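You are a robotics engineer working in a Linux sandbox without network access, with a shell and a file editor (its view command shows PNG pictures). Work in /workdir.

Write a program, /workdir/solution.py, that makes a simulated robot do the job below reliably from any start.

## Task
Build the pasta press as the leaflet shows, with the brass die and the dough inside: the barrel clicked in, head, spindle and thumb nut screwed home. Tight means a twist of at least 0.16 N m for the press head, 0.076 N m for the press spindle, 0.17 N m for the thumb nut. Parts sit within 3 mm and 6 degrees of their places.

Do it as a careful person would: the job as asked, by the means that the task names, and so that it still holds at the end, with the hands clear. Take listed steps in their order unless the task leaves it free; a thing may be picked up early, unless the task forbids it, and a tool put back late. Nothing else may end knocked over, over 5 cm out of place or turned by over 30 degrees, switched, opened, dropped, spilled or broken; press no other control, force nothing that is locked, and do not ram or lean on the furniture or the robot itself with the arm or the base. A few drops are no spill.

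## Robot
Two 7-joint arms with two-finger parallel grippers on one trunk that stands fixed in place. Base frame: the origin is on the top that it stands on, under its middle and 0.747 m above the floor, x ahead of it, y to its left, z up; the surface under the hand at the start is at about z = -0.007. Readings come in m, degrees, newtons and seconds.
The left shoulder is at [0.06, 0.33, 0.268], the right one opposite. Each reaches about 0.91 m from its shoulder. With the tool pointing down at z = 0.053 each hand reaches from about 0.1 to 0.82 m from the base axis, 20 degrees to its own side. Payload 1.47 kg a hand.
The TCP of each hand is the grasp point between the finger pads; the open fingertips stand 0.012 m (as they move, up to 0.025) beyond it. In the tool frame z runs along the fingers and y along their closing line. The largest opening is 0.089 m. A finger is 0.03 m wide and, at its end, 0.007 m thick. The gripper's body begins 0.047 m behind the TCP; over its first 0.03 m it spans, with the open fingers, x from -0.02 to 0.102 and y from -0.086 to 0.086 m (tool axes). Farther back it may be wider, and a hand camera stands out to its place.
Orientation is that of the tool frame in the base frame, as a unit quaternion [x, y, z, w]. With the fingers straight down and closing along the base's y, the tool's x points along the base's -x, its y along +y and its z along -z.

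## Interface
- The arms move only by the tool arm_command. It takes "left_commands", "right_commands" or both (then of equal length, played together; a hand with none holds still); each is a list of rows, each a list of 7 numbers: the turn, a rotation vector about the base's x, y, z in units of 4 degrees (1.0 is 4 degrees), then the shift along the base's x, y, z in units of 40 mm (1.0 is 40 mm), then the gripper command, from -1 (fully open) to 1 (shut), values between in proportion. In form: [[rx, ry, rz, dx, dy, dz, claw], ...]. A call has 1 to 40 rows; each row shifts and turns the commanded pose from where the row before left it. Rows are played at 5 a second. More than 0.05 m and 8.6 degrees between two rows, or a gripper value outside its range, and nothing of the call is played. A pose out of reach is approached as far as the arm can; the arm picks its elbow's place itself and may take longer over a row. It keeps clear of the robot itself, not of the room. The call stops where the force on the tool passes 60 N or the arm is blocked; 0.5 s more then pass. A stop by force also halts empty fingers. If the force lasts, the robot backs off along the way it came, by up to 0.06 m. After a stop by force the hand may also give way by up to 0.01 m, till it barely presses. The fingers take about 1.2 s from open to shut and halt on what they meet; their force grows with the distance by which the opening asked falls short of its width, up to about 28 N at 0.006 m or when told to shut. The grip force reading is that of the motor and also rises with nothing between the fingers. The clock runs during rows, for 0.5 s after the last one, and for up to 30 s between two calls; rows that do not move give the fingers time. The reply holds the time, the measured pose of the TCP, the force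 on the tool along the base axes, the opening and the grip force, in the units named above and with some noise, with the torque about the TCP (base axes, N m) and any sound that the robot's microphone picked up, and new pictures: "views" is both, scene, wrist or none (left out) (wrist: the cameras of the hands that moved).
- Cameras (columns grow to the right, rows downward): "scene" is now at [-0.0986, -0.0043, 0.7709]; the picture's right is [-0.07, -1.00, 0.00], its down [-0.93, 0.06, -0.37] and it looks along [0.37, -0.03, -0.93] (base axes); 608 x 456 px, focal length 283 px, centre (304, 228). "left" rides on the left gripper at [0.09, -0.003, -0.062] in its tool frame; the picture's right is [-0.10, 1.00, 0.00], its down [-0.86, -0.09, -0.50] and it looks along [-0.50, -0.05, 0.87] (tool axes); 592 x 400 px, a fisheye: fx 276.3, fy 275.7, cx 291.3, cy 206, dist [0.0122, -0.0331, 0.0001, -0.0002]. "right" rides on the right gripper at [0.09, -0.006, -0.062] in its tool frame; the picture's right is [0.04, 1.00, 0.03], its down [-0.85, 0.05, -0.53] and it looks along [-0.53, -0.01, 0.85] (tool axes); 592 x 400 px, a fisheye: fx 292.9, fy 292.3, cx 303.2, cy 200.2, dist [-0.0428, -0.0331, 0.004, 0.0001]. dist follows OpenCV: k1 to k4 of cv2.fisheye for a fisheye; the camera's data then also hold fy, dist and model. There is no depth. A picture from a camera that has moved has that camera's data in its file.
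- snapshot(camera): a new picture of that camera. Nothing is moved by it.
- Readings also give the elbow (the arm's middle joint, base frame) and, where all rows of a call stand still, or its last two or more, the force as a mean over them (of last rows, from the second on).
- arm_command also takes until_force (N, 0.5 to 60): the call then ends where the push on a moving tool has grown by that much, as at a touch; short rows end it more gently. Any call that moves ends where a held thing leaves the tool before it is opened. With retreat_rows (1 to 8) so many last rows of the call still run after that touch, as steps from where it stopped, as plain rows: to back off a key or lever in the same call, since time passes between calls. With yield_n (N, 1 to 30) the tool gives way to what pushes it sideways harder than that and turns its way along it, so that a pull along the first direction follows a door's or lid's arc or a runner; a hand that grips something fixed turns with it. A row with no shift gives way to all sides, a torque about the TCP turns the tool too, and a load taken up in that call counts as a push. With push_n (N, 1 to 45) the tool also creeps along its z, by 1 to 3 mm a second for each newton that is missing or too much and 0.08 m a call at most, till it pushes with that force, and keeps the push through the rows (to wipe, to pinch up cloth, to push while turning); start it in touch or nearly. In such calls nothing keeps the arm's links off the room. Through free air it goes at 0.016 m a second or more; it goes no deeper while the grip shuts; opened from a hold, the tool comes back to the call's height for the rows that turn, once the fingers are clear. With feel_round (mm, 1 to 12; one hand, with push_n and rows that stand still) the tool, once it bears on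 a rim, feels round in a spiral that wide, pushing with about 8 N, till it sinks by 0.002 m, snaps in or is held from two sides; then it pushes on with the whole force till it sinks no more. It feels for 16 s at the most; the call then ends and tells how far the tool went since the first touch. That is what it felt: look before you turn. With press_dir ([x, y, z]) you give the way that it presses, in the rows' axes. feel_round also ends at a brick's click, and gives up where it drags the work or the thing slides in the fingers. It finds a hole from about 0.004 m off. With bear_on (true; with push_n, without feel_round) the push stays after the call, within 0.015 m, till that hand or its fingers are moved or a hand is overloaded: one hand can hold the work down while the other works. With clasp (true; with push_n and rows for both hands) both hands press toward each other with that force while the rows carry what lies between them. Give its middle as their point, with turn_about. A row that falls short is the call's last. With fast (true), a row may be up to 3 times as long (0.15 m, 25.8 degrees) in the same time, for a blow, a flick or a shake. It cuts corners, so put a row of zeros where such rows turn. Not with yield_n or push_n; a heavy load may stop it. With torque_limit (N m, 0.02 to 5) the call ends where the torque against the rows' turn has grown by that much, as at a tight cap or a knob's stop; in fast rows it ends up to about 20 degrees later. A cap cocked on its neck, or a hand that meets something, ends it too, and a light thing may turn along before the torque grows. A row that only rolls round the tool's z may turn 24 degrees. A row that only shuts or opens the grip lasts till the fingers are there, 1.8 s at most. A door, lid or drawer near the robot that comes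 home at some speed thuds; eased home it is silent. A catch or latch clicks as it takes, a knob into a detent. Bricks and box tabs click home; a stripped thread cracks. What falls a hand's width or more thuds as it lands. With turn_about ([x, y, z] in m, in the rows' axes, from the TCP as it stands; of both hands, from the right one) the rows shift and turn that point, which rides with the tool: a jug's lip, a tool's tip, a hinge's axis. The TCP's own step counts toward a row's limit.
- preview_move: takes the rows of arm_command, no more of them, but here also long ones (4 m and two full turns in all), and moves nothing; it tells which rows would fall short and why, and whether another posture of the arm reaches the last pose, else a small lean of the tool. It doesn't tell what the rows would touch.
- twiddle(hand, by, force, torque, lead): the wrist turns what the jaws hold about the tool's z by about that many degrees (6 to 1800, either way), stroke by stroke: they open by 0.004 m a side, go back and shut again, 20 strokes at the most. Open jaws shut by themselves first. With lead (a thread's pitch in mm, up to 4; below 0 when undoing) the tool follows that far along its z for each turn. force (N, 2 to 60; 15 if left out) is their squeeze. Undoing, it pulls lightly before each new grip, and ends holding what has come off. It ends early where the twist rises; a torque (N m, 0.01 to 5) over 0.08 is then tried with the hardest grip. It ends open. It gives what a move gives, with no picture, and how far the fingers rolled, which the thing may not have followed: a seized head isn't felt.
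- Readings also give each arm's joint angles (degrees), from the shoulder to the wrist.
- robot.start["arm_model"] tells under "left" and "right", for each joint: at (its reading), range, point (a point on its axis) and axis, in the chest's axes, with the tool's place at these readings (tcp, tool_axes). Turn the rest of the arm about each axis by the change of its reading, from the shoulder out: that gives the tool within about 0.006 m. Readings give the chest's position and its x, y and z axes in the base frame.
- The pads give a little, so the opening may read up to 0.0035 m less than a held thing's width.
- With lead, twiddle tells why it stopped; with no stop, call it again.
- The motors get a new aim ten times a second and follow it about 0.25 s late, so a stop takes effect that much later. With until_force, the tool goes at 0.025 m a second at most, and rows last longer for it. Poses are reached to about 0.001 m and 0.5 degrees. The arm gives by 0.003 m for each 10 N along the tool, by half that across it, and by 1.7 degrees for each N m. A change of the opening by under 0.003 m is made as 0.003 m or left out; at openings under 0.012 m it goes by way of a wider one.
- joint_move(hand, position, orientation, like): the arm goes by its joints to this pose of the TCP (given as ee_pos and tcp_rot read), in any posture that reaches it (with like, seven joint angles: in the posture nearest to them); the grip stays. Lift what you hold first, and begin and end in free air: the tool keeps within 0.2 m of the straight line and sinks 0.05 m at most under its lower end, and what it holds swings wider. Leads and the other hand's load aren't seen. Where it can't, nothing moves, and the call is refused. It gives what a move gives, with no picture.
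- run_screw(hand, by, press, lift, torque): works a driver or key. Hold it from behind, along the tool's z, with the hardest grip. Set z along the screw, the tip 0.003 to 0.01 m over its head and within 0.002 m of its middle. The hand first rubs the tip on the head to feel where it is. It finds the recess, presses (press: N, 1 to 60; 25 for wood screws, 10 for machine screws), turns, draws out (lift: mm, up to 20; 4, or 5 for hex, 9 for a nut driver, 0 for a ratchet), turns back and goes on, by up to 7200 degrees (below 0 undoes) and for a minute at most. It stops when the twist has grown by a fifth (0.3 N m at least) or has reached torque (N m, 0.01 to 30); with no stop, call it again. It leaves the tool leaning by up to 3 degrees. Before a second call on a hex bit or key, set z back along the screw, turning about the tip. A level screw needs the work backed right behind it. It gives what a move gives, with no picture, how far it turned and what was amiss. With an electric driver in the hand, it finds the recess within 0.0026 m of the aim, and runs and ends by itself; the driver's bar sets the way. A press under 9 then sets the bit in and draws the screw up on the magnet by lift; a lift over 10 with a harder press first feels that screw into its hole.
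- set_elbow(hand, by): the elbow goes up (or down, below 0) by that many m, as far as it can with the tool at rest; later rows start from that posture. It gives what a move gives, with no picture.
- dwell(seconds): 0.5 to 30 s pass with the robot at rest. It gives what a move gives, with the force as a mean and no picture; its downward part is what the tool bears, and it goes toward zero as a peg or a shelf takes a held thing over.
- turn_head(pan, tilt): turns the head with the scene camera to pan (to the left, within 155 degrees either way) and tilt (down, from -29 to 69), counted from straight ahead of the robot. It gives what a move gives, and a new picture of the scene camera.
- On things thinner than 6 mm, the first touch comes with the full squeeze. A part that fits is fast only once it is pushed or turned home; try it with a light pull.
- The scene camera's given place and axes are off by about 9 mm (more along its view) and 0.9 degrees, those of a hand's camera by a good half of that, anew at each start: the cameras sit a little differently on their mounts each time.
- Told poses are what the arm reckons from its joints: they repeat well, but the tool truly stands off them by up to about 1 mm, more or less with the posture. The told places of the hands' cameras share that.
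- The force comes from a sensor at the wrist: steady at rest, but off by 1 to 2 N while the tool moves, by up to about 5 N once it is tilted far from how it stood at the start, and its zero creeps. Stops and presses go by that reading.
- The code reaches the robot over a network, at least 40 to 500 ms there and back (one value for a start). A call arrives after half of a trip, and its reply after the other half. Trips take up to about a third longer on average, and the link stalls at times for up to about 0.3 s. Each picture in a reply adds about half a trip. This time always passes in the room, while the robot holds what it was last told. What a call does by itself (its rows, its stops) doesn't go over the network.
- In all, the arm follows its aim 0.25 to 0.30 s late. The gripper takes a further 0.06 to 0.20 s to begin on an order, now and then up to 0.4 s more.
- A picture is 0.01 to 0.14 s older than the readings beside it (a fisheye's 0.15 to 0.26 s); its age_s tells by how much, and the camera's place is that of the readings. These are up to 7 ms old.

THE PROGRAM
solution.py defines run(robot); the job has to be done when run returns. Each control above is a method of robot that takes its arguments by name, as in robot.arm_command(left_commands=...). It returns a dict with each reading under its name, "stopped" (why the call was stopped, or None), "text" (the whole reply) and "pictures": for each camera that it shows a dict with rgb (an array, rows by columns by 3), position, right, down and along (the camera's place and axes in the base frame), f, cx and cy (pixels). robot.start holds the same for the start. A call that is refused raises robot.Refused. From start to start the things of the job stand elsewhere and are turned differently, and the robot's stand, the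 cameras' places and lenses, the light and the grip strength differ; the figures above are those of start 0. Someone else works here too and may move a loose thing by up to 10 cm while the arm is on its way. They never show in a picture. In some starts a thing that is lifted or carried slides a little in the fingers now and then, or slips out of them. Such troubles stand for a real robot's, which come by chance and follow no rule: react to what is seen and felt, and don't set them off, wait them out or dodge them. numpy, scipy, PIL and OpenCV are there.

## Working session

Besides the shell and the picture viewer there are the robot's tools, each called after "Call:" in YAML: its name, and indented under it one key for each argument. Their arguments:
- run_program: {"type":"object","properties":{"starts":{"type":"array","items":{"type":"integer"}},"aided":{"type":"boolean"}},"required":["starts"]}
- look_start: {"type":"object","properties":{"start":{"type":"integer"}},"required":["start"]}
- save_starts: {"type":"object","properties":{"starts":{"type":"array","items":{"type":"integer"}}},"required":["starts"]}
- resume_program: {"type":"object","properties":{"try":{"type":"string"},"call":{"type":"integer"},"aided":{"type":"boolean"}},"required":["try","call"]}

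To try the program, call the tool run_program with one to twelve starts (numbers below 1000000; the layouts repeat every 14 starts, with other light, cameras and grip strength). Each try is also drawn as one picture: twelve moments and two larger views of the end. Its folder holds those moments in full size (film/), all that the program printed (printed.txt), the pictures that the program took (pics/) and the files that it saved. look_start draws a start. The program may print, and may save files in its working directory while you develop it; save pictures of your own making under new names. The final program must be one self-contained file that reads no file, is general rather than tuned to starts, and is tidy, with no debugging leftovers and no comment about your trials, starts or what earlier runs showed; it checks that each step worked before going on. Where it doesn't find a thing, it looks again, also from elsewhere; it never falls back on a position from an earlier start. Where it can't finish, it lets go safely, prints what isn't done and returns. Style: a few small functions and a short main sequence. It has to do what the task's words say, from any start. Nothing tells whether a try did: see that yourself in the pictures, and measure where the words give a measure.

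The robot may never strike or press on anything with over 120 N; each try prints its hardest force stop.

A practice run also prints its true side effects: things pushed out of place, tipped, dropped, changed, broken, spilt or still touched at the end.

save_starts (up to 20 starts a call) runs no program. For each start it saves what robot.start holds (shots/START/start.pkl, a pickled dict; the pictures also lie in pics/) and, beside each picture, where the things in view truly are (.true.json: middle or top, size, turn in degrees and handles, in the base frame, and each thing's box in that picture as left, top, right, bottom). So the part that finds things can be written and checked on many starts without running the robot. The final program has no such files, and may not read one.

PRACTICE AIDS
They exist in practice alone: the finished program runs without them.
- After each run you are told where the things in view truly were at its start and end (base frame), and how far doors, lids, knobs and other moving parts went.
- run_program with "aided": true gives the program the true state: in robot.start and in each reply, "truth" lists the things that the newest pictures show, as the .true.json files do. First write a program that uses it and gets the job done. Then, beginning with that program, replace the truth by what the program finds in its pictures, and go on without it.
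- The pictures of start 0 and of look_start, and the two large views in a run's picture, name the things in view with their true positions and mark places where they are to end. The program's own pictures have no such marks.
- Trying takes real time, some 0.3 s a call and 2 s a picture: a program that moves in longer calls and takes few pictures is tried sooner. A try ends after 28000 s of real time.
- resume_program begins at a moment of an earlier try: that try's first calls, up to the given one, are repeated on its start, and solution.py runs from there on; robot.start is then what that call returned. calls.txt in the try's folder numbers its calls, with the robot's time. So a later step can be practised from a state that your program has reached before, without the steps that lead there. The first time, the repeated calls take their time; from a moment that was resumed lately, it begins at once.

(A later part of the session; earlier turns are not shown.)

```bash
cd /workdir && cat src/70_steps.py; cat dev/hook.py dev/tail.py
```

```text
# ---------------------------------------------------------------- handling a part

def sight(bench, kind, pose, views):
    """The pose of a part on the bench, after one more close look at where it is thought to be."""
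    views.append(bench.arm.look())
    shape = [*kind.shape, *kind.base] if bench.in_base(kind, pose) else kind.shape
    turns = bool(kind.period) or abs(pose[2, 2]) < 0.5
    pose, _, _ = fit(shape, pose, views, (8, 8, 0.5, 0, 0, 5 * turns), 8 / len(views))
    if contour(shape, pose, np.zeros((1, 3)), views[-1])[0] < (0.35, 0.35, 0.15)[len(views) - 1]:
        raise Trouble('it is not where it was')
    return pose


def fetch(bench, kind):
    """Picks a part up, looking at it again and again on the way down."""
    place = bench.places.pop(kind)
    arm, goal = bench.approach(chain(bench.grasps(kind, place, True), bench.grasps(kind, place, False)), bench.barred)
    part, views = arm.stand @ place, []
    held = inv(goal) @ part
    arm.grip(kind.width * arm.scale + PLAY)
    arm.move(raised(goal, 130 - goal[2, 3]))
    for height in (points_of(kind.shape, part)[:, 2].max() + 10 + 15 * abs(goal[2, 0]), goal[2, 3]):
        part = sight(bench, kind, part, views)
        goal = part @ inv(held)
        bench.barred.append((arm, goal))
        arm.lower(raised(goal, height - goal[2, 3]))
        bench.barred.pop()
    held = inv(arm.pose) @ sight(bench, kind, part, views)
    arm.take(kind)
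    if kind is CRANK and fit_to_enter(kind, held):
        held = stance(heading=-wrapped(bearing(held[:, 1]) - 90, 180)) @ held
    arm.held = frame((0, -held[1, 3], 0)) @ held
    arm.move(raised(arm.pose, 35), 8)
    arm.rise()


def regard(arm, kind):
    """Looks whether the part has slid or swung between the fingers, and notes how it is held now."""
    view = arm.look()
    if arm.empty:
        arm.held = None
        raise Trouble('it slipped out of the fingers')
    hand = arm.pose @ np.diag([1, arm.width / (kind.width * arm.scale) if kind is DOUGH else 1, 1, 1])
    shifts, found = lattice(10.5, 1)[:, [0, 2, 1]], []
    for pitch in range(-30, 31, 3):
        held = stance((0, 0, 10), lean=pitch) @ raised(arm.held, -10)
        scores = contour(kind.shape, hand @ held, shifts @ hand[:3, :3].T, view)
        scores -= 0.004 * abs(pitch) + 0.012 * norm(shifts, axis=1)
        found.append((scores.max(), frame(shifts[scores.argmax()]) @ held))
    score, held = max(found, key=lambda entry: entry[0])
    if score > contour(kind.shape, hand @ arm.held, shifts @ hand[:3, :3].T / 10, view).max() + 0.05:
        arm.held = inv(hand) @ fit(kind.shape, hand @ held, [view], (1, 1, 1, 3, 3, 3 * bool(kind.period)), 1.5)[0]


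def holds_fast(arm):
    """Tries a part with a light pull."""
    arm.feel(raised(arm.pose, 1.5), 1, 12)
    return arm.feel(raised(arm.pose, 8), 1, 5) < -3


def enter(bench, kind):
    """Lowers the held part into the press, feeling for the opening if it meets a rim, and lets go."""
    arm = bench.arm
    clear = arm.scale * (kind.heights[0] - kind.heights[1]) + 25
    if not fit_to_enter(kind, arm.held):
        raise Trouble('it has to be set down and taken anew')
    for twist in (0, 4, -4, 8, -8):
        regard(arm, kind)
        _, goal = bench.approach(bench.entries(arm, kind, arm.held))
        seat = arm.stand @ stance(heading=twist) @ inv(arm.stand) @ goal @ arm.held
        regard(arm, kind)
        arm.move(raised(seat @ inv(arm.held), clear))
        regard(arm, kind)
        goal = seat @ inv(arm.held)
        arm.move(raised(goal, clear - 15), 5)
        for rub in (False, True):
            if rub:
                arm.rest(push_n=5, feel_round=4, press_dir=DOWN)
            gap = arm.feel(raised(arm.pose, -arm.above(goal)) if rub else goal, 2, 3)
            if gap < 3 and kind is not SPINDLE or gap < 12 and holds_fast(arm):
                return arm.let_go()
        arm.feel(raised(arm.pose, clear), 5, 15)
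        if arm.reply['stopped']:
            return arm.let_go()
    raise Trouble('it did not go in')


def free_hand(bench, kind):
    """Sets down what the hand still holds, and opens it."""
    arm = bench.arm
    if arm.held is not None:
        _, goal = bench.approach(bench.berths(arm, kind))
        arm.move(raised(goal, 110))
        arm.feel(raised(goal, 6), 5, 3)
        arm.feel(raised(goal, -6), 1, 3)
        bench.places[kind] = inv(arm.stand) @ goal @ arm.held
    arm.let_go()


# ---------------------------------------------------------------- fastening a part

def click(bench, kind):
    """Presses the barrel down by its lugs till it clicks; if no click is heard, tries whether it holds."""
    lugs, heading = carry(bench.arm.stand, (0, 0, 132)), bearing(bench.arm.stand[:, 0])
    arm, goal = bench.approach((bench.arm, stance(lugs, heading, lean)) for lean in (0, 16, -16))
    arm.grip(kind.width * arm.scale + PLAY)
    for again in (False, True, True):
        arm.lower(goal)
        arm.take(kind)
        fast = again and holds_fast(arm) or any(arm.press(force) for force in (15, 25, 35, 45, 57))
        arm.let_go()
        if fast:
            return bench.peer()
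    raise Trouble('it did not click in')


def drop_in(bench, kind, depth=0):
    """Pushes a part so far under the barrel's rim, if it has not fallen by itself, and looks that it is in there."""
    gap = bench.probe(0, RIM - depth, 0)
    goal = raised(bench.arm.pose, -gap)
    if gap > 2 and not any(bench.arm.feel(goal, 1, 40) < 2 for _ in range(4)):
        raise Trouble('it sticks in the mouth of the barrel')
    if bench.peer() < 0.05:
        raise Trouble('it is not seen in the barrel')


def screw(bench, kind, torque, lead):
    """Turns a part till it is tight and feels that it is home; if it binds too high, undoes it and tries again."""
    arm, proud, tight = bench.arm, kind.heights[1] - kind.heights[2], False
    turns = (-60, -40, -20, 0) if arm.span(arm.stand) < 250 else (0, 30, -30)
    lead = min(4, lead * arm.scale)
    for _ in range(3):
        _, goal = bench.hover(0, kind.heights[2] + proud + kind.holds[0][1], turns)
        arm.grip(kind.width * arm.scale + PLAY)
        arm.lower(goal)
        arm.take(kind)
        arm.grip(arm.width + PLAY)
        if tight:
            arm.call('twiddle', hand=arm.side, by=-400, lead=-lead)
        for _ in range(12):
            arm.call('twiddle', hand=arm.side, by=1800, torque=torque, lead=lead)
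            if 'stopped:' in arm.reply['text']:
                break
        tight = 'rose to the torque' in arm.reply['text']
        arm.let_go()
        proud = bench.probe(0, kind.heights[2] + top_of(kind), 4) / arm.scale
        if tight and abs(proud) < 2.5:
            return
    raise Trouble('it did not screw home')


def behold(bench, kind, places):
    """Looks at the top of the press, and notes which of these places a part has there."""
    arm = bench.arm
    arm.grip(WIDEST)
    views = bench.tour(arm, [(0, 0, CRUISE, heading, 0) for heading in (-60, 0, 60)])
    score, pose = ranked(kind, kind.shape, [arm.stand @ place for place in places], lattice(2, 0.5), views)[0]
    if score < 0.2:
        raise Trouble('it is not seen in its place')
    bench.built[kind] = inv(arm.stand) @ pose


def screw_spindle(bench, kind):
    screw(bench, kind, torque=0.14, lead=6)
    behold(bench, kind, [stance((0, 0, kind.heights[2]), turn) for turn in range(0, 90, 2)])


def lay_on(bench, kind):
    """Makes sure that the crank is on the square; it sags till the nut is tight."""
    hubs = [stance((0, 0, kind.heights[2]), bearing(bench.built[SPINDLE][:, 0]) + quarter + play, sag)
            for quarter, play, sag in product(range(0, 360, 90), range(-10, 11, 2), range(0, 11, 2))]
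    behold(bench, kind, [hub @ frame((THROW, 0, 0)) for hub in hubs])


# ---------------------------------------------------------------- the job

STEPS = [(BARREL, click), (DIE, drop_in), (DOUGH, drop_in), (PISTON, partial(drop_in, depth=10)),
         (HEAD, partial(screw, torque=0.3, lead=2)), (SPINDLE, screw_spindle),
         (CRANK, lay_on), (NUT, partial(screw, torque=0.3, lead=1.1))]


def install(bench, kind, fasten):
    """Fits one part, and begins again if it is moved, slips or does not go in."""
    for attempt in range(6):
        try:
            if attempt:
                free_hand(bench, kind)
            if kind in bench.places or bench.seek(kind):
                fetch(bench, kind)
                enter(bench, kind)
            fasten(bench, kind)
            bench.built.setdefault(kind, stance((0, 0, kind.heights[2]), 90))
            return
        except (Trouble, bench.arm.robot.Refused) as trouble:
            print(f'{kind.name}: {trouble}')
    free_hand(bench, kind)
    raise Trouble(f'the {kind.name} and the parts after it are not fitted')


def run(robot):
    bench = Bench(robot)
    for kind, fasten in STEPS:
        install(bench, kind, fasten)
    bench.arm.move(raised(bench.arm.pose, 120))
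import pickle, builtins, traceback, time as _time
np.set_printoptions(precision=1, suppress=True, linewidth=200)
LOG = []; TRUTH = {}; NCALL = [0]
def dbg(*a):
    with open('dbg.txt', 'a') as f: builtins.print(*a, file=f)
def fmt(p):
    z = p[:3, 2] / norm(p[:3, 2])
    return '(%.1f %.1f %.1f h%.1f t%.1f)' % (*p[:3, 3], bearing(p[:, 0]), np.degrees(np.arccos(np.clip(z[2], -1, 1))) * (1 if p[2, 0] <= 0 else -1))
class Spy:
    def __init__(s, robot):
        s.r = robot; s.start = robot.start; s.Refused = robot.Refused; s.keep(dict(robot.start), 'start')
    def keep(s, r, tag):
        for t in r.get('truth', []): TRUTH[t['name']] = t
        if r.get('pictures'):
            r = dict(r); r['tag'] = tag; r['n'] = NCALL[0]; LOG.append(r)
    def __getattr__(s, name):
        def f(**kw):
            st = [x.name for x in traceback.extract_stack()[:-1]]
            tag = '/'.join([x for x in st[st.index('run') if 'run' in st else 0:] if x not in ('run', 'call', 'main', 'real_run', '<listcomp>', '<module>', 'g', 'f')][-3:])
            try: r = getattr(s.r, name)(**kw)
            except s.Refused as e:
                NCALL[0] += 1; dbg(NCALL[0], tag, 'REFUSED', e); raise
            NCALL[0] += 1
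            h = kw.get('hand') or ('left' if 'left_commands' in kw else 'right' if 'right_commands' in kw else None)
            if name == 'preview_move':
                if not r['text'].startswith('every row'): dbg(NCALL[0], tag, 'PREVIEW', r['text'][:400].replace('\n', ' | '))
            elif h:
                extra = [l[:150] for l in r['text'].split('\n') if not l.startswith(('hardest', 'left_', 'right_', 'chest', 'head pan', 'time', h + ' joints allow', 'pictures'))]
                P = frame(1000 * np.array(r[h + '_ee_pos']), Rotation.from_quat(r[h + '_tcp_rot']).as_rotvec(degrees=True)) @ TIPS
                dbg(NCALL[0], tag, h[0], 't%.0f' % r['time'], fmt(P), 'F', *r.get(h + '_mean force', r[h + '_ft_force']), 'w%.1f' % (1000 * r[h + '_gripper_width']), r[h + '_finger_force'],
                    'q', *['%d' % v for v in r[h + '_joint angles']], *(['like'] + ['%d' % v for v in kw['like']] if 'like' in kw and abs(np.array(kw['like']) - r[h + '_joint angles']).max() > 8 else []),
                    'L%d' % len(LOG) if r.get('pictures') else '', *extra)
            s.keep(r, tag)
            return r
        return f
def wrap_run(fn):
    def run(robot):
        t = _time.time()
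        try: fn(Spy(robot))
        except Exception as e: dbg('CRASH', repr(e), *['%s:%d' % (x.name, x.lineno) for x in traceback.extract_tb(e.__traceback__) if x.name != 'g'])
        finally:
            dbg('real', round(_time.time() - t), 'cpu', round(_time.process_time()))
            pickle.dump(LOG, open('log.pkl', 'wb'))
    return run
TN={'barrel':'press barrel','dough':'pasta dough','piston':'press piston','head':'press head','spindle':'press spindle','crank':'press crank'}
def tru(kind):
    t = {x['name']: x for x in LOG[-1].get('truth', [])}.get(TN.get(kind.name, kind.name))
    return t and 'TRUE %d %d z%d..%d yaw %d tilt %d' % (*np.round(np.array(t['centre'][:2]) * 1e3), *np.round(np.array(t['foot_top_z']) * 1e3), t['yaw'], t['tilt'])
def _wrap(name, after=None, before=None, owner=None):
    fn = getattr(owner, name) if owner else globals()[name]
    def g(*a, **k):
        if before: before(*a, **k)
        try: r = fn(*a, **k)
        except Trouble as e:
            if not getattr(e, 'told', 0): dbg('   TROUBLE in', name, e, 'call', NCALL[0], CUR and tru(CUR[-1])); e.told = 1
            raise
        if after: after(r, *a, **k)
        return r
    setattr(owner, name, g) if owner else globals().__setitem__(name, g)
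CUR = []; OLD = [None]
def print(*a):
    builtins.print(*a); dbg('PRINT', *a, 'call', NCALL[0])
def _reg(r, arm, kind):
    LOG[-1].update(kind=kind.name, held=OLD[0]); d = arm.held @ inv(OLD[0])
    dbg('   held', kind.name, fmt(arm.pose @ arm.held), tru(kind), *(['SLID', (arm.held - OLD[0])[:3, 3], turn_of(d), 'call', NCALL[0]] if arm.held is not OLD[0] else []))
_wrap('install', before=lambda b, k, *a: (CUR.append(k), dbg('STEP', k.name, 'call', NCALL[0])), after=lambda r, b, k, *a: dbg('DONE', k.name, fmt(b.arm.stand @ b.built[k]), tru(k)))
_wrap('look', owner=Arm, after=lambda r, arm: LOG[-1].update(hand=arm.pose, mount=arm.mount, stand=arm.stand, cur=CUR[-1].name if CUR else None))
_wrap('sight', before=lambda arm, k, p, v: OLD.__setitem__(0, p), after=lambda r, arm, k, p, v: (LOG[-1].update(guess=p, seen=r), dbg('   sight', k.name, fmt(r), tru(k), 'like %.2f' % contour(k.shape, r, np.zeros((1, 3)), v[-1])[0])))
_wrap('regard', before=lambda arm, k: OLD.__setitem__(0, arm.held), after=_reg)
_wrap('calibrate', owner=Bench, after=lambda r, b, arm: dbg('CAL', arm.side, fmt(arm.stand), 'S %.3f' % arm.scale))
_wrap('spot', owner=Bench, after=lambda r, b, v: dbg('SPOT', *['%s %d %d;' % (k.name, *(b.arm.stand @ p)[:2, 3]) for k, p in r.items()]))
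_wrap('probe', owner=Bench, after=lambda r, b, *a: dbg('PROBE', CUR and CUR[-1].name, '%.1f' % r))
_wrap('peer', owner=Bench, after=lambda r, b: dbg('PEER', CUR[-1].name, '%.2f' % b.yellow))
_wrap('holds_fast', after=lambda r, arm: dbg('PULL', CUR[-1].name, r))
_wrap('ranked', after=lambda r, k, *a: 'behold' in [x.name for x in traceback.extract_stack()] and dbg('BEHOLD', k.name, '%.2f' % r[0][0]))
for _n in ('fetch', 'enter', 'free_hand'): _wrap(_n)
run = wrap_run(run)
```

```bash
cd /workdir; cat dev/env.py dev/sm.sh dev/lg.sh dev/rep.py; cat tmp/t13.py; ls; ls tries | tail -20
```

```text
import pickle,time,sys,glob,os,copy
for f in sorted(glob.glob('/workdir/src/[0-9]*.py')): exec(compile(open(f).read(),f,'exec'))
np.set_printoptions(precision=2,suppress=True,linewidth=200)
sys.path.insert(0,'/workdir/dev'); from geo import tile
def draw(view,shape,pose,cover=(),k=3,pad=12,size=None,text=''):
    pts,px,n=view.trace(inv(view.pose)@pose,shape,cover)
    x0,y0=int(max(px.real.min()-pad,0)),int(max(px.imag.min()-pad,0))
    im=view.lens['rgb'][y0:int(px.imag.max()+pad),x0:int(px.real.max()+pad),::-1]
    if im.size==0: return np.zeros((10,10,3),np.uint8)
    if size: k=size/max(im.shape[:2])
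    im=cv2.resize(im,None,fx=k,fy=k,interpolation=cv2.INTER_CUBIC)
    for p in px: cv2.circle(im,(int((p.real-x0+.5)*k),int((p.imag-y0+.5)*k)),int(len(im)>200),(0,255,0),-1)
    im=im[::-1,::-1].copy() if 'dist' in view.lens else im
    cv2.putText(im,text,(2,12),0,.45,(0,255,255),1)
    return im
def dims(make,p0,obs,cover=(),w=3,its=6):
    """make(p)->shape; obs: list of (view,pose). Gauss-Newton on the dimensions."""
    p=np.array(p0,float)
    for it in range(its):
        J=[];R=[];W=[]
        for v,pose in obs:
            local=inv(v.pose)@pose; eye=inv(local)[:3,3]
            al=lambda q: np.vstack([e for s in make(q) for e in s.edges(eye)])[:,:3]
            A=al(p); pts,px,n=v.trace(local,make(p),cover)
            idx=norm(A[None]-pts[:,None],axis=2).argmin(1)
            f,t=nearest_edges(v,px,n,w)
            cols=[]
            for e in np.eye(len(p)):
                B=al(p+1e-4*e)
                cols.append(((v.project(carry(local,B[idx]))-px)/n).real*1e4 if len(B)==len(A) else 0*t)
            J.append(np.transpose(cols));R.append(((px-f)/n).real);W.append(t)
        J=np.vstack(J);R=np.concatenate(R);W=np.concatenate(W)/(1+(R/(1.5 if it<3 else .7))**2)
        H=J.T*W@J; p-=np.linalg.solve(H+.3*np.eye(len(p)),J.T@(W*R))
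    return p
import json
STARTS=sorted((int(d) for d in os.listdir('/workdir/shots')),key=lambda s:(s%14,s))
def shot(s):
    st=pickle.load(open(f'/workdir/shots/{s}/start.pkl','rb')); T={}
    for f in glob.glob(f'/workdir/shots/{s}/pics/*.true.json'):
        for t in json.load(open(f))['things']: T[t['name']]=t
    return st,T
cv2.setNumThreads(1)
from multiprocessing import Pool
def pmap(f,xs):
    with Pool(2) as P: return P.map(f,xs,1)
def load(d):
    L=pickle.load(open(d+'/log.pkl','rb')); T={}
    for r in L:
        for t in r.get('truth',[]): T.setdefault(t['name'],t)
    return L,T
SURV=sorted(glob.glob('/workdir/runs/02[67]_*'))
TN={'barrel':'press barrel','dough':'pasta dough','piston':'press piston','head':'press head','spindle':'press spindle','crank':'press crank'}
def true_pose(kind,T,stand):
    t=T.get(TN.get(kind.name,kind.name))
    if t is None: return None
    S=norm(stand[:,0]); P=stance((t['centre'][0]*1e3,t['centre'][1]*1e3,stand[2,3]),t['yaw'])@sized(S)
    return P@frame((37,0,0)) if kind is CRANK else P
def survey_views(d,hands=('left','right'),pick=lambda vp:True):
    L,T=load(d); C=pickle.load(open('/workdir/tmp/cals.pkl','rb'))[d]
    V=[]
    for h in hands:
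        for r in L:
            if h in C and 'vp' in r and h in r['pictures'] and pick(r['vp']):
                v=View(r['pictures'][h],C[h][1]); v.vp=r['vp']; v.h=h; V.append(v)
    return V,T,C
KIND={k.name:k for k in PARTS+[SPARE]}
def looks(run,tagpart=''):
    for d in sorted(glob.glob(f'/workdir/runs/{run}*')):
        for r in pickle.load(open(d+'/log.pkl','rb')):
            if 'mount' in r and tagpart in r['tag']:
                r['s']=d.split('start')[1]; yield r
def vw(r): return View(list(r['pictures'].values())[0],r['mount'])
def tr(r,kind): return {t['name']:t for t in r['truth']}.get(TN.get(kind.name,kind.name))
def tp(r,kind): return true_pose(kind,{t['name']:t for t in r['truth']},r['stand'])
# usage: sm.sh RUN  -> one block a start
for d in /workdir/runs/$1_*; do echo "== ${d##*_start} L$((${d##*_start}%14)) $(grep -c ^DONE $d/dbg.txt) done, $(tail -1 $d/dbg.txt) | probe $(grep ^PROBE $d/dbg.txt | grep -v '\[\]' | awk '{printf "%s ",$NF}')| peer $(grep ^PEER $d/dbg.txt | awk '{printf "%s ",$NF}')| $(grep ^BEHOLD $d/dbg.txt | awk '{printf "%s ",$NF}')| rubs $(grep -c 'enter/rest' $d/dbg.txt)"; grep -E "PRINT|CRASH|SLID|thud|crack|pop|leant|${2:-zzzz}" $d/dbg.txt | sed 's/ q [-0-9 ]*/ /' | cut -c1-${W:-170}; done
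# usage: lg.sh RUN START FROM TO
awk -v a=$3 -v b=$4 '$1 ~ /^[0-9]+$/ {n=$1} n>=a && n<=b' /workdir/runs/$1_start$2/dbg.txt | sed -E "${Q:-s/ q [-0-9 ]*/ /}; s/stopped in row ([0-9]+) \([a-z]+ hand\): /STOP\1 /; s/the force on the tool changed by as much as was asked.*/force/; s/; the commanded pose.*//; s/the (left|right) tool went since the first touch:/went/; s/^([0-9]+) [a-z_]+\/([a-z_]+\/)/\1 \2/" | grep -vE "${X:-look/rest}" | cut -c1-${W:-200}
def rep(f, *pairs):
    f='/workdir/'+f; s=open(f).read()
    for a,b in zip(pairs[::2],pairs[1::2]):
        assert s.count(a)==1,(f,s.count(a),a)
        s=s.replace(a,b)
    open(f,'w').write(s)
def repdef(f, name, new):
    import re
    f='/workdir/'+f; s=open(f).read()
    m=re.search(r'^( *)def '+name+r'\(.*\n(?:(?:\1 .*)?\n)*',s,re.M); assert m,name
    body=m.group(0); tail=body[len(body.rstrip('\n')):]
    open(f,'w').write(s[:m.start()]+new.strip('\n')+tail+s[m.end():])
exec(open('/workdir/dev/env.py').read())
class R: pass
def mk(d):
    L,T=load(d); C=pickle.load(open('/workdir/tmp/cals.pkl','rb'))[d]
    r=R(); r.start=L[0]; b=Bench.__new__(Bench); b.arms=[Arm(r,h,C[h][0]) for h in C]; st=b.arms[0].stand; b.arm=b.arms[0]
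    b.places={k:inv(st)@true_pose(k,T,st) for k in PARTS+[SPARE]}; b.built={}; b.bases={SPINDLE:b.places[SPINDLE]}
    b.clearings=[(a + c) / 2 for a, c in combinations(b.places.values(), 2)] + [*b.places.values()]
    return b
def desc(arm,g): return '%s%3d %4d %3d e%2d'%(arm.side[0],arm.span(g),wrapped(bearing(g[:,0])-arm.outward(g)),round(-np.degrees(np.arcsin(g[2,0]))),arm.effort(g))
def one(d):
    b=mk(d); row=[]; t=time.time(); st=b.arm.stand
    for k in PARTS:
        pl=b.places.pop(k); o=next(b.grasps(k,pl,True),None)
        if o is None: row.append('      NONE       ')
        else:
            arm,g=o
            row.append(desc(*o)+(' x%d'%(inv(arm.stand@pl)@g)[0,3] if k is CRANK else ''))
        b.built[k]=raised(inv(st)@b.seats(b.arms[0],k)[-1],k.heights[2]-k.heights[1])
    return '%2d '%(int(d.split('start')[1])%14)+'|'.join(row)+' %ds'%(time.time()-t)
if __name__=='__main__':
    for t in pmap(one,SURV[1:]): print(t)
build.sh
dev
pics
runs
shots
solution.py
src
start0
tmpls: cannot access 'tries': No such file or directory
```

```bash
cd /workdir && sh dev/sm.sh 031 2>&1 | cut -c1-200
```

```text
== 100 L2 7 done, real 1794 cpu 227 | probe 0.0 -0.1 17.0 0.5 0.2 | peer 0.01 0.36 0.17 0.01 | 0.48 0.49 | rubs 2
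PRINT thumb nut: the hand met something on its way down call 413
PRINT thumb nut: no hand gets there call 462
PRINT thumb nut: no hand gets there call 525
PRINT thumb nut: no hand gets there call 575
PRINT thumb nut: no hand gets there call 637
PRINT thumb nut: no hand gets there call 700
CRASH Trouble('the thumb nut and the parts after it are not fitted') run:1035 run:995 install:989
== 104 L6 8 done, real 1325 cpu 68 | probe -0.8 0.2 25.2 0.7 4.3 0.9 0.8 0.9 | peer 0.07 0.49 0.22 0.07 | 0.44 0.55 | rubs 5
106 let_go/grip/rest r t225 (193.7 -355.1 169.2 h-14.0 t8.0) F 0.04 0.32 0.03 w51.5 0.0 heard: thud
== 105 L7 8 done, real 1829 cpu 125 | probe 0.5 -0.4 0.2 0.2 0.2 0.2 | peer 0.04 0.37 0.18 0.05 | 0.52 0.58 | rubs 9
167 let_go/grip/rest l t381 (203.2 -18.0 178.5 h-69.4 t23.8) F 0.02 0.36 -0.25 w51.5 0.1 heard: thud
PRINT crank: it has to be set down and taken anew call 464
== 107 L9 8 done, real 1590 cpu 120 | probe 0.3 0.4 0.1 0.3 0.4 0.1 | peer 0.01 0.39 0.13 0.02 | 0.53 0.50 | rubs 3
232 fetch/rise/move l t447 (166.3 130.3 321.1 h0.0 t0.3) F -0.39 0.15 0.17 w3.2 1.2 heard: thud stopped in row 12 (left hand): the held thing left the tool; the commanded
PRINT piston: it slipped out of the fingers call 232
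   held spindle (208.3 2.5 264.6 h60.5 t-11.7) TRUE 206 -9 z267..371 yaw -25 tilt 7 SLID [14.   0.2  1.6] [  0.  -11.8   1.1] call 379
   held crank (210.5 -88.7 312.5 h-86.3 t2.5) TRUE 208 -50 z315..362 yaw -86 tilt 0 SLID [ 0.9  0.1 -2.6] [ 1.2 -2.5  0.1] call 444
== 109 L11 8 done, real 1930 cpu 121 | probe 0.2 -0.3 22.3 -0.4 0.2 0.1 | peer -0.00 0.32 0.14 0.01 | 0.57 0.58 | rubs 9
   held spindle (207.6 -5.6 261.4 h32.7 t-2.1) TRUE 208 -4 z268..366 yaw -57 tilt 0 SLID [-1.2 -0.6 -1.8] [-0.2 -2.1  0.1] call 318
   held spindle (209.2 1.9 259.7 h63.4 t-5.8) TRUE 208 -1 z265..365 yaw -21 tilt 4 SLID [ 6.2 -0.4 -1.8] [-0.1 -5.7  0.6] call 384
PRINT spindle: it did not go in call 395
PRINT crank: it has to be set down and taken anew call 549
== 111 L13 0 done, real 1777 cpu 637 | probe | peer | | rubs 0
PRINT barrel: it is not where it was call 55
99 approach/travel/swing r t244 (226.0 -307.8 324.9 h-5.3 t-0.4) F -0.3 0.5 0.3 w12.8 2.0 like -10 -65 0 142 0 103 3  heard: thud stopped (right hand): the held thing lef
PRINT barrel: it slipped out of the fingers call 99
PRINT barrel: the fingers did not take it call 181
PRINT barrel: the fingers did not take it call 264
PRINT barrel: the fingers did not take it call 347
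PRINT barrel: the fingers did not take it call 429
CRASH Trouble('the barrel and the parts after it are not fitted') run:1035 run:995 install:989
== 112 L0 8 done, real 1514 cpu 124 | probe 0.0 -0.1 27.1 0.6 0.3 0.5 | peer 0.07 0.48 0.19 0.06 | 0.50 0.48 | rubs 3
   held dough (327.6 202.6 301.8 h-1.4 t3.4) TRUE 328 202 z301..337 yaw -65 tilt 0 SLID [-0.2 -0.3 -0.1] [-0.3  3.4 -0. ] call 194
   held piston (268.9 115.0 308.6 h-1.4 t2.5) TRUE 269 115 z309..330 yaw -63 tilt 0 SLID [-0.3 -0.2 -0.4] [-2.  -1.5  0.1] call 229
PRINT head: it is not where it was call 265
   held crank (223.3 -106.5 280.6 h-76.9 t6.0) TRUE 214 -69 z288..336 yaw -77 tilt 0 SLID [ 3.5 -1.  -7.3] [ 0.1 -6.   0.8] call 447
== 115 L3 0 done, real 2050 cpu 767 | probe | peer | | rubs 0
PRINT barrel: it is not where it was call 107
PRINT barrel: the fingers did not take it call 191
PRINT barrel: the fingers did not take it call 276
PRINT barrel: the fingers did not take it call 358
PRINT barrel: the fingers did not take it call 441
PRINT barrel: the fingers did not take it call 525
CRASH Trouble('the barrel and the parts after it are not fitted') run:1035 run:995 install:989
== 120 L8 0 done, real 1984 cpu 775 | probe | peer | | rubs 0
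119 approach/travel/swing l t248 (206.8 42.7 325.0 h-23.0 t0.2) F -0.2 0.4 -0.6 w18.8 1.3 like 70 -16 0 114 0 81 -85  heard: thud, thud stopped (left hand): the held thin
PRINT barrel: it slipped out of the fingers call 119
PRINT barrel: the fingers did not take it call 202
PRINT barrel: the fingers did not take it call 284
PRINT barrel: the fingers did not take it call 366
PRINT barrel: the fingers did not take it call 450
PRINT barrel: the fingers did not take it call 532
CRASH Trouble('the barrel and the parts after it are not fitted') run:1035 run:995 install:989
== 127 L1 8 done, real 1602 cpu 112 | probe -0.0 -0.3 17.2 -0.5 -0.8 -0.8 | peer 0.05 0.41 0.21 0.02 | 0.45 0.62 | rubs 9
PRINT spindle: it did not go in call 345
== 145 L5 8 done, real 1283 cpu 98 | probe 0.2 0.0 18.4 -0.1 -0.1 -0.2 | peer 0.02 0.37 0.17 0.04 | 0.54 0.56 | rubs 4
   held dough (494.5 391.4 302.6 h107.4 t5.5) TRUE 493 393 z302..337 yaw -5 tilt 0 SLID [1.8 0.3 1. ] [ 0.2 -5.5  0.1] call 144
== 150 L10 8 done, real 1399 cpu 106 | probe 0.5 0.8 19.9 0.9 0.7 0.7 | peer -0.05 0.33 0.17 0.00 | 0.51 0.61 | rubs 4
```

```bash
cd /workdir && sh dev/lg.sh 031 112 0 140 | cut -c1-150
```

```text
1 travel/swing l t15 (339.7 330.4 319.7 h0.1 t0.2) F -0.2 0.0 0.0 w88.8 0.0 
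2 rise/move r t16 (382.3 -85.3 319.7 h-179.9 t-0.0) F 0.15 -0.06 -0.01 w88.8 0.0 
3 travel/swing r t22 (205.1 -17.5 320.4 h-69.6 t-0.2) F -0.1 0.0 -0.2 w88.8 0.0 
5 tour/move r t24 (205.0 -18.6 319.3 h-70.2 t-0.2) F -0.05 -0.08 -0.14 w88.8 0.1 
7 travel/swing r t27 (204.7 -18.3 319.7 h20.1 t0.3) F 0.1 0.1 -0.2 w88.8 0.0 
9 tour/move r t29 (205.0 -17.6 319.5 h20.1 t-0.4) F 0.08 0.12 0.0 w88.8 0.0 
11 travel/swing r t32 (205.1 -18.0 319.7 h110.0 t-0.3) F -0.1 0.0 -0.3 w88.8 0.1 
13 tour/move r t34 (205.2 -17.9 319.9 h110.4 t0.3) F -0.13 0.0 -0.2 w88.8 0.0 
15 travel/swing r t38 (204.8 -17.8 319.9 h-160.0 t0.2) F 0.1 -0.1 -0.2 w88.8 0.1 
17 tour/move r t39 (204.8 -17.7 319.9 h-160.0 t-0.3) F 0.03 0.07 -0.14 w88.8 0.1 
19 travel/swing r t47 (207.0 -32.2 320.0 h-146.2 t0.2) F -0.2 -0.1 0.0 w88.8 0.0 
21 tour/move r t49 (207.4 -31.9 184.7 h-146.3 t0.1) F 0.15 0.3 -0.53 w88.8 0.1 
23 rise/move r t53 (207.6 -32.6 320.2 h-146.2 t0.1) F -0.14 -0.07 0.04 w88.8 0.1 
24 travel/swing r t54 (207.7 -32.1 319.9 h153.7 t-24.8) F -0.2 -0.1 -0.5 w88.8 0.0 
26 tour/move r t56 (206.5 -31.7 184.6 h153.7 t-25.2) F 0.09 0.05 -0.76 w88.8 0.0 
28 rise/move r t60 (206.8 -32.2 320.3 h153.5 t-25.2) F -0.34 -0.09 -0.03 w88.8 0.1 
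29 travel/swing r t63 (207.5 -32.2 320.6 h63.9 t15.1) F -0.1 -0.1 -0.4 w88.8 0.0 
31 tour/move r t65 (206.6 -32.0 184.5 h63.5 t14.9) F 0.16 0.49 -0.64 w88.8 0.1 
33 rise/move r t68 (207.5 -31.6 319.6 h63.4 t15.0) F 0.09 -0.08 0.09 w88.8 0.0 
34 rise/move r t69 (206.3 -31.8 320.5 h63.4 t15.0) F 0.06 -0.03 -0.35 w88.8 0.1 
35 travel/swing r t72 (207.0 -31.9 319.7 h-26.2 t-25.1) F 0.0 0.0 0.0 w88.8 0.0 
37 tour/move r t74 (207.6 -32.3 185.6 h-26.4 t-24.8) F 0.3 0.24 -0.3 w88.8 0.0 
39 rise/move r t77 (207.6 -32.8 319.6 h-26.4 t-24.7) F -0.01 -0.34 0.32 w88.8 0.1 
40 travel/swing r t79 (207.5 -31.8 319.9 h-86.5 t0.1) F 0.2 -0.1 -0.2 w88.8 0.0 
42 tour/move r t81 (207.1 -32.7 184.7 h-86.3 t-0.2) F 0.08 0.12 -0.46 w88.8 0.1 
44 rise/move r t85 (207.0 -32.5 320.1 h-86.3 t-0.2) F -0.09 -0.37 -0.1 w88.8 0.0 
45 travel/swing r t89 (267.5 -33.0 319.8 h55.3 t0.1) F -0.1 -0.1 -0.2 w88.8 0.1 
47 grip/rest r t91 (267.4 -33.0 320.0 h55.3 t0.1) F -0.05 0.0 -0.33 w0.0 21.0 
48 probe/move r t93 (266.7 -33.2 165.9 h54.8 t-0.2) F -0.06 0.0 -0.38 w0.0 21.5 
49 probe/feel r t96 (266.4 -33.1 133.5 h55.3 t-0.2) F 0.06 0.01 -0.1 w0.0 21.1 
50 probe/feel r t98 (266.5 -32.7 125.8 h55.3 t-0.2) F -0.3 -0.5 0.3 w0.0 21.2 STOP10 force
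PROBE [] 0.2
51 rise/move r t101 (266.1 -33.1 319.8 h55.3 t0.2) F 0.03 -0.15 -0.01 w0.0 20.6 
CAL right (205.5 -31.4 -6.5 h-1.5 t0.0) S 1.059
52 travel/swing r t103 (339.5 -330.7 320.0 h-0.1 t0.2) F -0.2 -0.1 -0.2 w0.0 21.2 
53 travel/swing l t106 (204.9 -18.0 320.0 h157.5 t0.3) F 0.3 -0.4 -0.2 w88.8 0.1 
55 tour/move l t108 (205.1 -17.8 319.9 h157.6 t-0.4) F 0.41 -0.25 -0.21 w88.8 0.1 
57 travel/swing l t112 (204.6 -17.9 319.6 h-112.2 t0.0) F 0.2 -0.3 -0.1 w88.8 0.0 
59 tour/move l t113 (205.7 -17.8 320.6 h-112.7 t-0.0) F 0.35 -0.2 -0.38 w88.8 0.1 
61 travel/swing l t117 (205.1 -17.8 320.3 h-22.1 t0.1) F 0.5 -0.3 -0.3 w88.8 0.0 
63 tour/move l t118 (205.0 -18.1 320.2 h-22.7 t0.1) F 0.25 -0.29 -0.3 w88.8 0.1 
65 travel/swing l t122 (205.1 -18.1 319.9 h67.7 t0.0) F 0.4 -0.2 -0.2 w88.8 0.2 
67 tour/move l t123 (205.1 -18.1 319.9 h67.6 t0.0) F 0.28 -0.21 -0.11 w88.8 0.0 
69 travel/swing l t132 (205.7 -31.3 319.9 h81.9 t0.0) F 0.3 -0.3 -0.3 w88.8 0.0 
71 tour/move l t134 (205.7 -30.5 184.7 h81.8 t0.0) F 0.44 -0.43 -0.45 w88.8 0.0 
73 rise/move l t137 (205.1 -30.4 320.2 h81.8 t0.0) F 0.22 -0.19 0.1 w88.8 0.0 
74 travel/swing l t139 (205.7 -30.7 319.6 h21.8 t-25.2) F 0.5 -0.6 -0.3 w88.8 0.1 
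76 tour/move l t141 (205.5 -30.7 185.9 h22.1 t-24.9) F 0.6 -0.39 -0.87 w88.8 0.1 
78 rise/move l t144 (205.2 -31.2 319.8 h22.1 t-24.9) F 0.19 -0.39 -0.28 w88.8 0.1 
79 travel/swing l t147 (205.6 -30.8 319.9 h-68.0 t15.0) F 0.3 -0.1 0.0 w88.8 0.0 
81 tour/move l t149 (205.6 -30.7 184.7 h-67.9 t15.0) F 0.44 -0.57 -0.45 w88.8 0.1 
83 rise/move l t153 (205.6 -30.9 320.1 h-67.9 t15.0) F 0.29 -0.07 0.27 w88.8 0.1 
84 travel/swing l t156 (205.8 -30.8 319.7 h-157.8 t-25.1) F 0.6 -0.1 -0.4 w88.8 0.0 
86 tour/move l t158 (205.7 -30.6 185.3 h-157.9 t-25.1) F 0.63 -0.01 -0.4 w88.8 0.0 
88 rise/move l t161 (205.3 -30.9 319.9 h-158.4 t-25.0) F 0.56 -0.04 0.3 w88.8 0.0 
89 travel/swing l t162 (205.8 -31.0 320.0 h142.0 t-0.1) F 0.1 -0.1 -0.1 w88.8 0.0 
91 tour/move l t164 (205.5 -31.0 185.0 h141.9 t-0.3) F 0.39 -0.46 -0.27 w88.8 0.0 
93 rise/move l t168 (205.6 -30.8 320.3 h141.9 t-0.3) F 0.61 -0.04 0.2 w88.8 0.0 
94 travel/swing l t172 (267.5 -33.2 319.7 h-60.3 t0.3) F 0.5 -0.3 -0.3 w88.8 0.0 
96 grip/rest l t175 (267.4 -33.2 319.6 h-60.4 t0.2) F 0.44 -0.32 -0.23 w0.0 20.2 
97 probe/move l t177 (267.0 -32.0 166.7 h-60.3 t-0.3) F 0.77 -0.28 -0.34 w0.0 20.7 
98 probe/move l t178 (267.3 -33.3 165.5 h-60.3 t-0.3) F 0.62 -0.33 -0.19 w0.0 20.7 
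99 probe/feel l t180 (267.6 -33.2 133.9 h-60.3 t0.3) F 0.63 -0.15 -0.02 w0.0 20.8 
100 probe/feel l t183 (267.5 -33.1 126.1 h-60.3 t0.4) F 0.5 0.0 0.8 w0.0 20.3 STOP10 force
PROBE [] 0.2
101 rise/move l t185 (267.1 -33.2 320.1 h-60.3 t0.5) F 0.51 -0.03 0.23 w0.0 21.5 
CAL left (205.6 -31.3 -6.5 h-1.5 t0.0) S 1.062
SPOT brass die 110 190; thumb nut 187 -299; dough 328 204; piston 270 116; head 159 -151; barrel 321 6; spindle 286 -174; crank 52 -239; steel die 99 
STEP barrel call 101
102 travel/swing l t217 (339.4 330.2 319.8 h0.3 t-0.0) F 0.6 -0.4 -0.2 w0.0 20.6 
103 travel/swing r t219 (319.8 6.8 319.3 h38.5 t0.3) F -0.3 -0.2 -0.1 w0.0 21.0 
105 grip/rest r t221 (320.8 5.8 319.8 h38.5 t0.1) F -0.04 0.07 -0.23 w59.2 0.2 
106 fetch/move r t224 (321.0 6.0 129.6 h38.5 t0.3) F -0.1 0.35 -0.44 w59.2 0.1 
   sight barrel (322.3 7.2 -6.6 h90.9 t0.0) TRUE 322 7 z-7..84 yaw -89 tilt 0 like 0.64
108 lower/move r t226 (321.9 6.8 129.9 h40.5 t0.3) F -0.07 0.17 -0.24 w59.2 0.1 
109 lower/feel r t229 (322.3 7.3 94.4 h41.0 t-0.5) F 0.15 0.04 -0.29 w59.2 0.0 
   sight barrel (322.3 7.3 -6.8 h91.0 t0.0) TRUE 322 7 z-7..84 yaw -89 tilt 0 like 0.64
111 lower/move r t231 (322.3 7.5 94.6 h41.0 t-0.2) F -0.08 0.1 -0.17 w59.2 0.1 
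112 lower/feel r t234 (322.1 7.7 56.0 h41.0 t0.3) F -0.03 0.02 -0.09 w59.2 0.1 
   sight barrel (322.3 7.3 -6.8 h90.8 t0.0) TRUE 322 7 z-7..84 yaw -89 tilt 0 like 0.60
114 grip/rest r t237 (322.2 7.5 56.0 h41.0 t0.3) F 0.0 -0.19 -0.06 w46.4 28.1 
115 fetch/move r t239 (322.1 7.5 90.7 h41.0 t0.3) F -0.02 -0.08 -4.1 w46.4 27.7 
116 rise/move r t241 (322.4 7.3 320.5 h41.0 t0.3) F -0.08 -0.28 -3.92 w46.4 27.6 
   held barrel (322.2 7.0 257.5 h90.8 t0.4) TRUE 322 7 z258..348 yaw -89 tilt 0
118 travel/swing r t244 (205.1 -31.1 320.0 h38.9 t0.4) F 0.0 0.1 -4.3 w46.4 28.0 
   held barrel (205.0 -30.8 257.1 h88.6 t-0.2) TRUE 205 -32 z257..348 yaw -91 tilt 0
121 enter/move r t247 (206.3 -32.3 213.9 h38.3 t-0.1) F 0.05 0.15 -4.64 w46.4 27.5 
   held barrel (206.4 -32.2 151.2 h88.2 t0.3) TRUE 206 -33 z151..241 yaw -92 tilt 0
123 enter/move r t250 (205.6 -32.3 198.2 h38.9 t0.4) F 0.02 0.22 -4.29 w46.4 27.2 
124 enter/feel r t257 (205.8 -31.6 144.8 h38.4 t-0.5) F 0.14 0.22 -4.1 w46.4 27.6 
125 grip/rest r t258 (205.8 -31.6 144.8 h38.3 t-0.5) F -0.01 0.05 -0.89 w60.0 0.1 
126 let_go/move r t260 (205.7 -31.8 189.8 h38.4 t-0.5) F -0.19 -0.12 -0.33 w60.0 0.1 
127 rise/move r t262 (205.8 -31.9 319.3 h38.3 t-0.5) F -0.09 -0.06 -0.13 w60.0 0.1 
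128 travel/swing r t264 (206.0 -31.5 320.1 h-1.4 t-0.3) F 0.1 -0.1 -0.3 w60.0 0.1 
130 grip/rest r t265 (206.0 -31.5 320.0 h-1.3 t-0.3) F 0.06 -0.08 -0.23 w60.0 0.0 
131 lower/move r t267 (205.0 -31.8 183.5 h-1.8 t0.4) F 0.17 0.41 -0.6 w60.0 0.1 
132 lower/feel r t270 (205.0 -31.7 132.7 h-1.8 t-0.2) F -0.03 -0.04 -0.27 w60.0 0.1 
133 grip/rest r t272 (205.0 -31.8 132.9 h-1.8 t-0.3) F 0.01 0.07 -0.08 w45.6 27.8 
134 <genexpr>/press/rest r t273 (205.0 -31.4 131.8 h-1.8 t-0.3) F -3.37 -6.51 13.65 w45.6 27.5 heard: snap
135 grip/rest r t275 (205.0 -31.5 131.7 h-1.8 t-0.3) F 0.02 -0.07 -0.18 w59.6 0.0 
136 let_go/move r t277 (204.8 -31.7 169.5 h-1.8 t-0.3) F -0.02 -0.22 -0.16 w59.6 0.0 
137 let_go/move r t278 (205.0 -31.4 177.2 h-1.8 t-0.3) F -0.07 -0.2 -0.26 w59.6 0.1 
138 rise/move r t280 (204.7 -31.3 320.1 h-1.7 t-0.3) F -0.15 -0.41 0.05 w59.6 0.0 
139 travel/swing r t282 (205.6 -31.2 319.7 h64.0 t-0.2) F 0.0 0.0 -0.4 w59.6 0.1 
```

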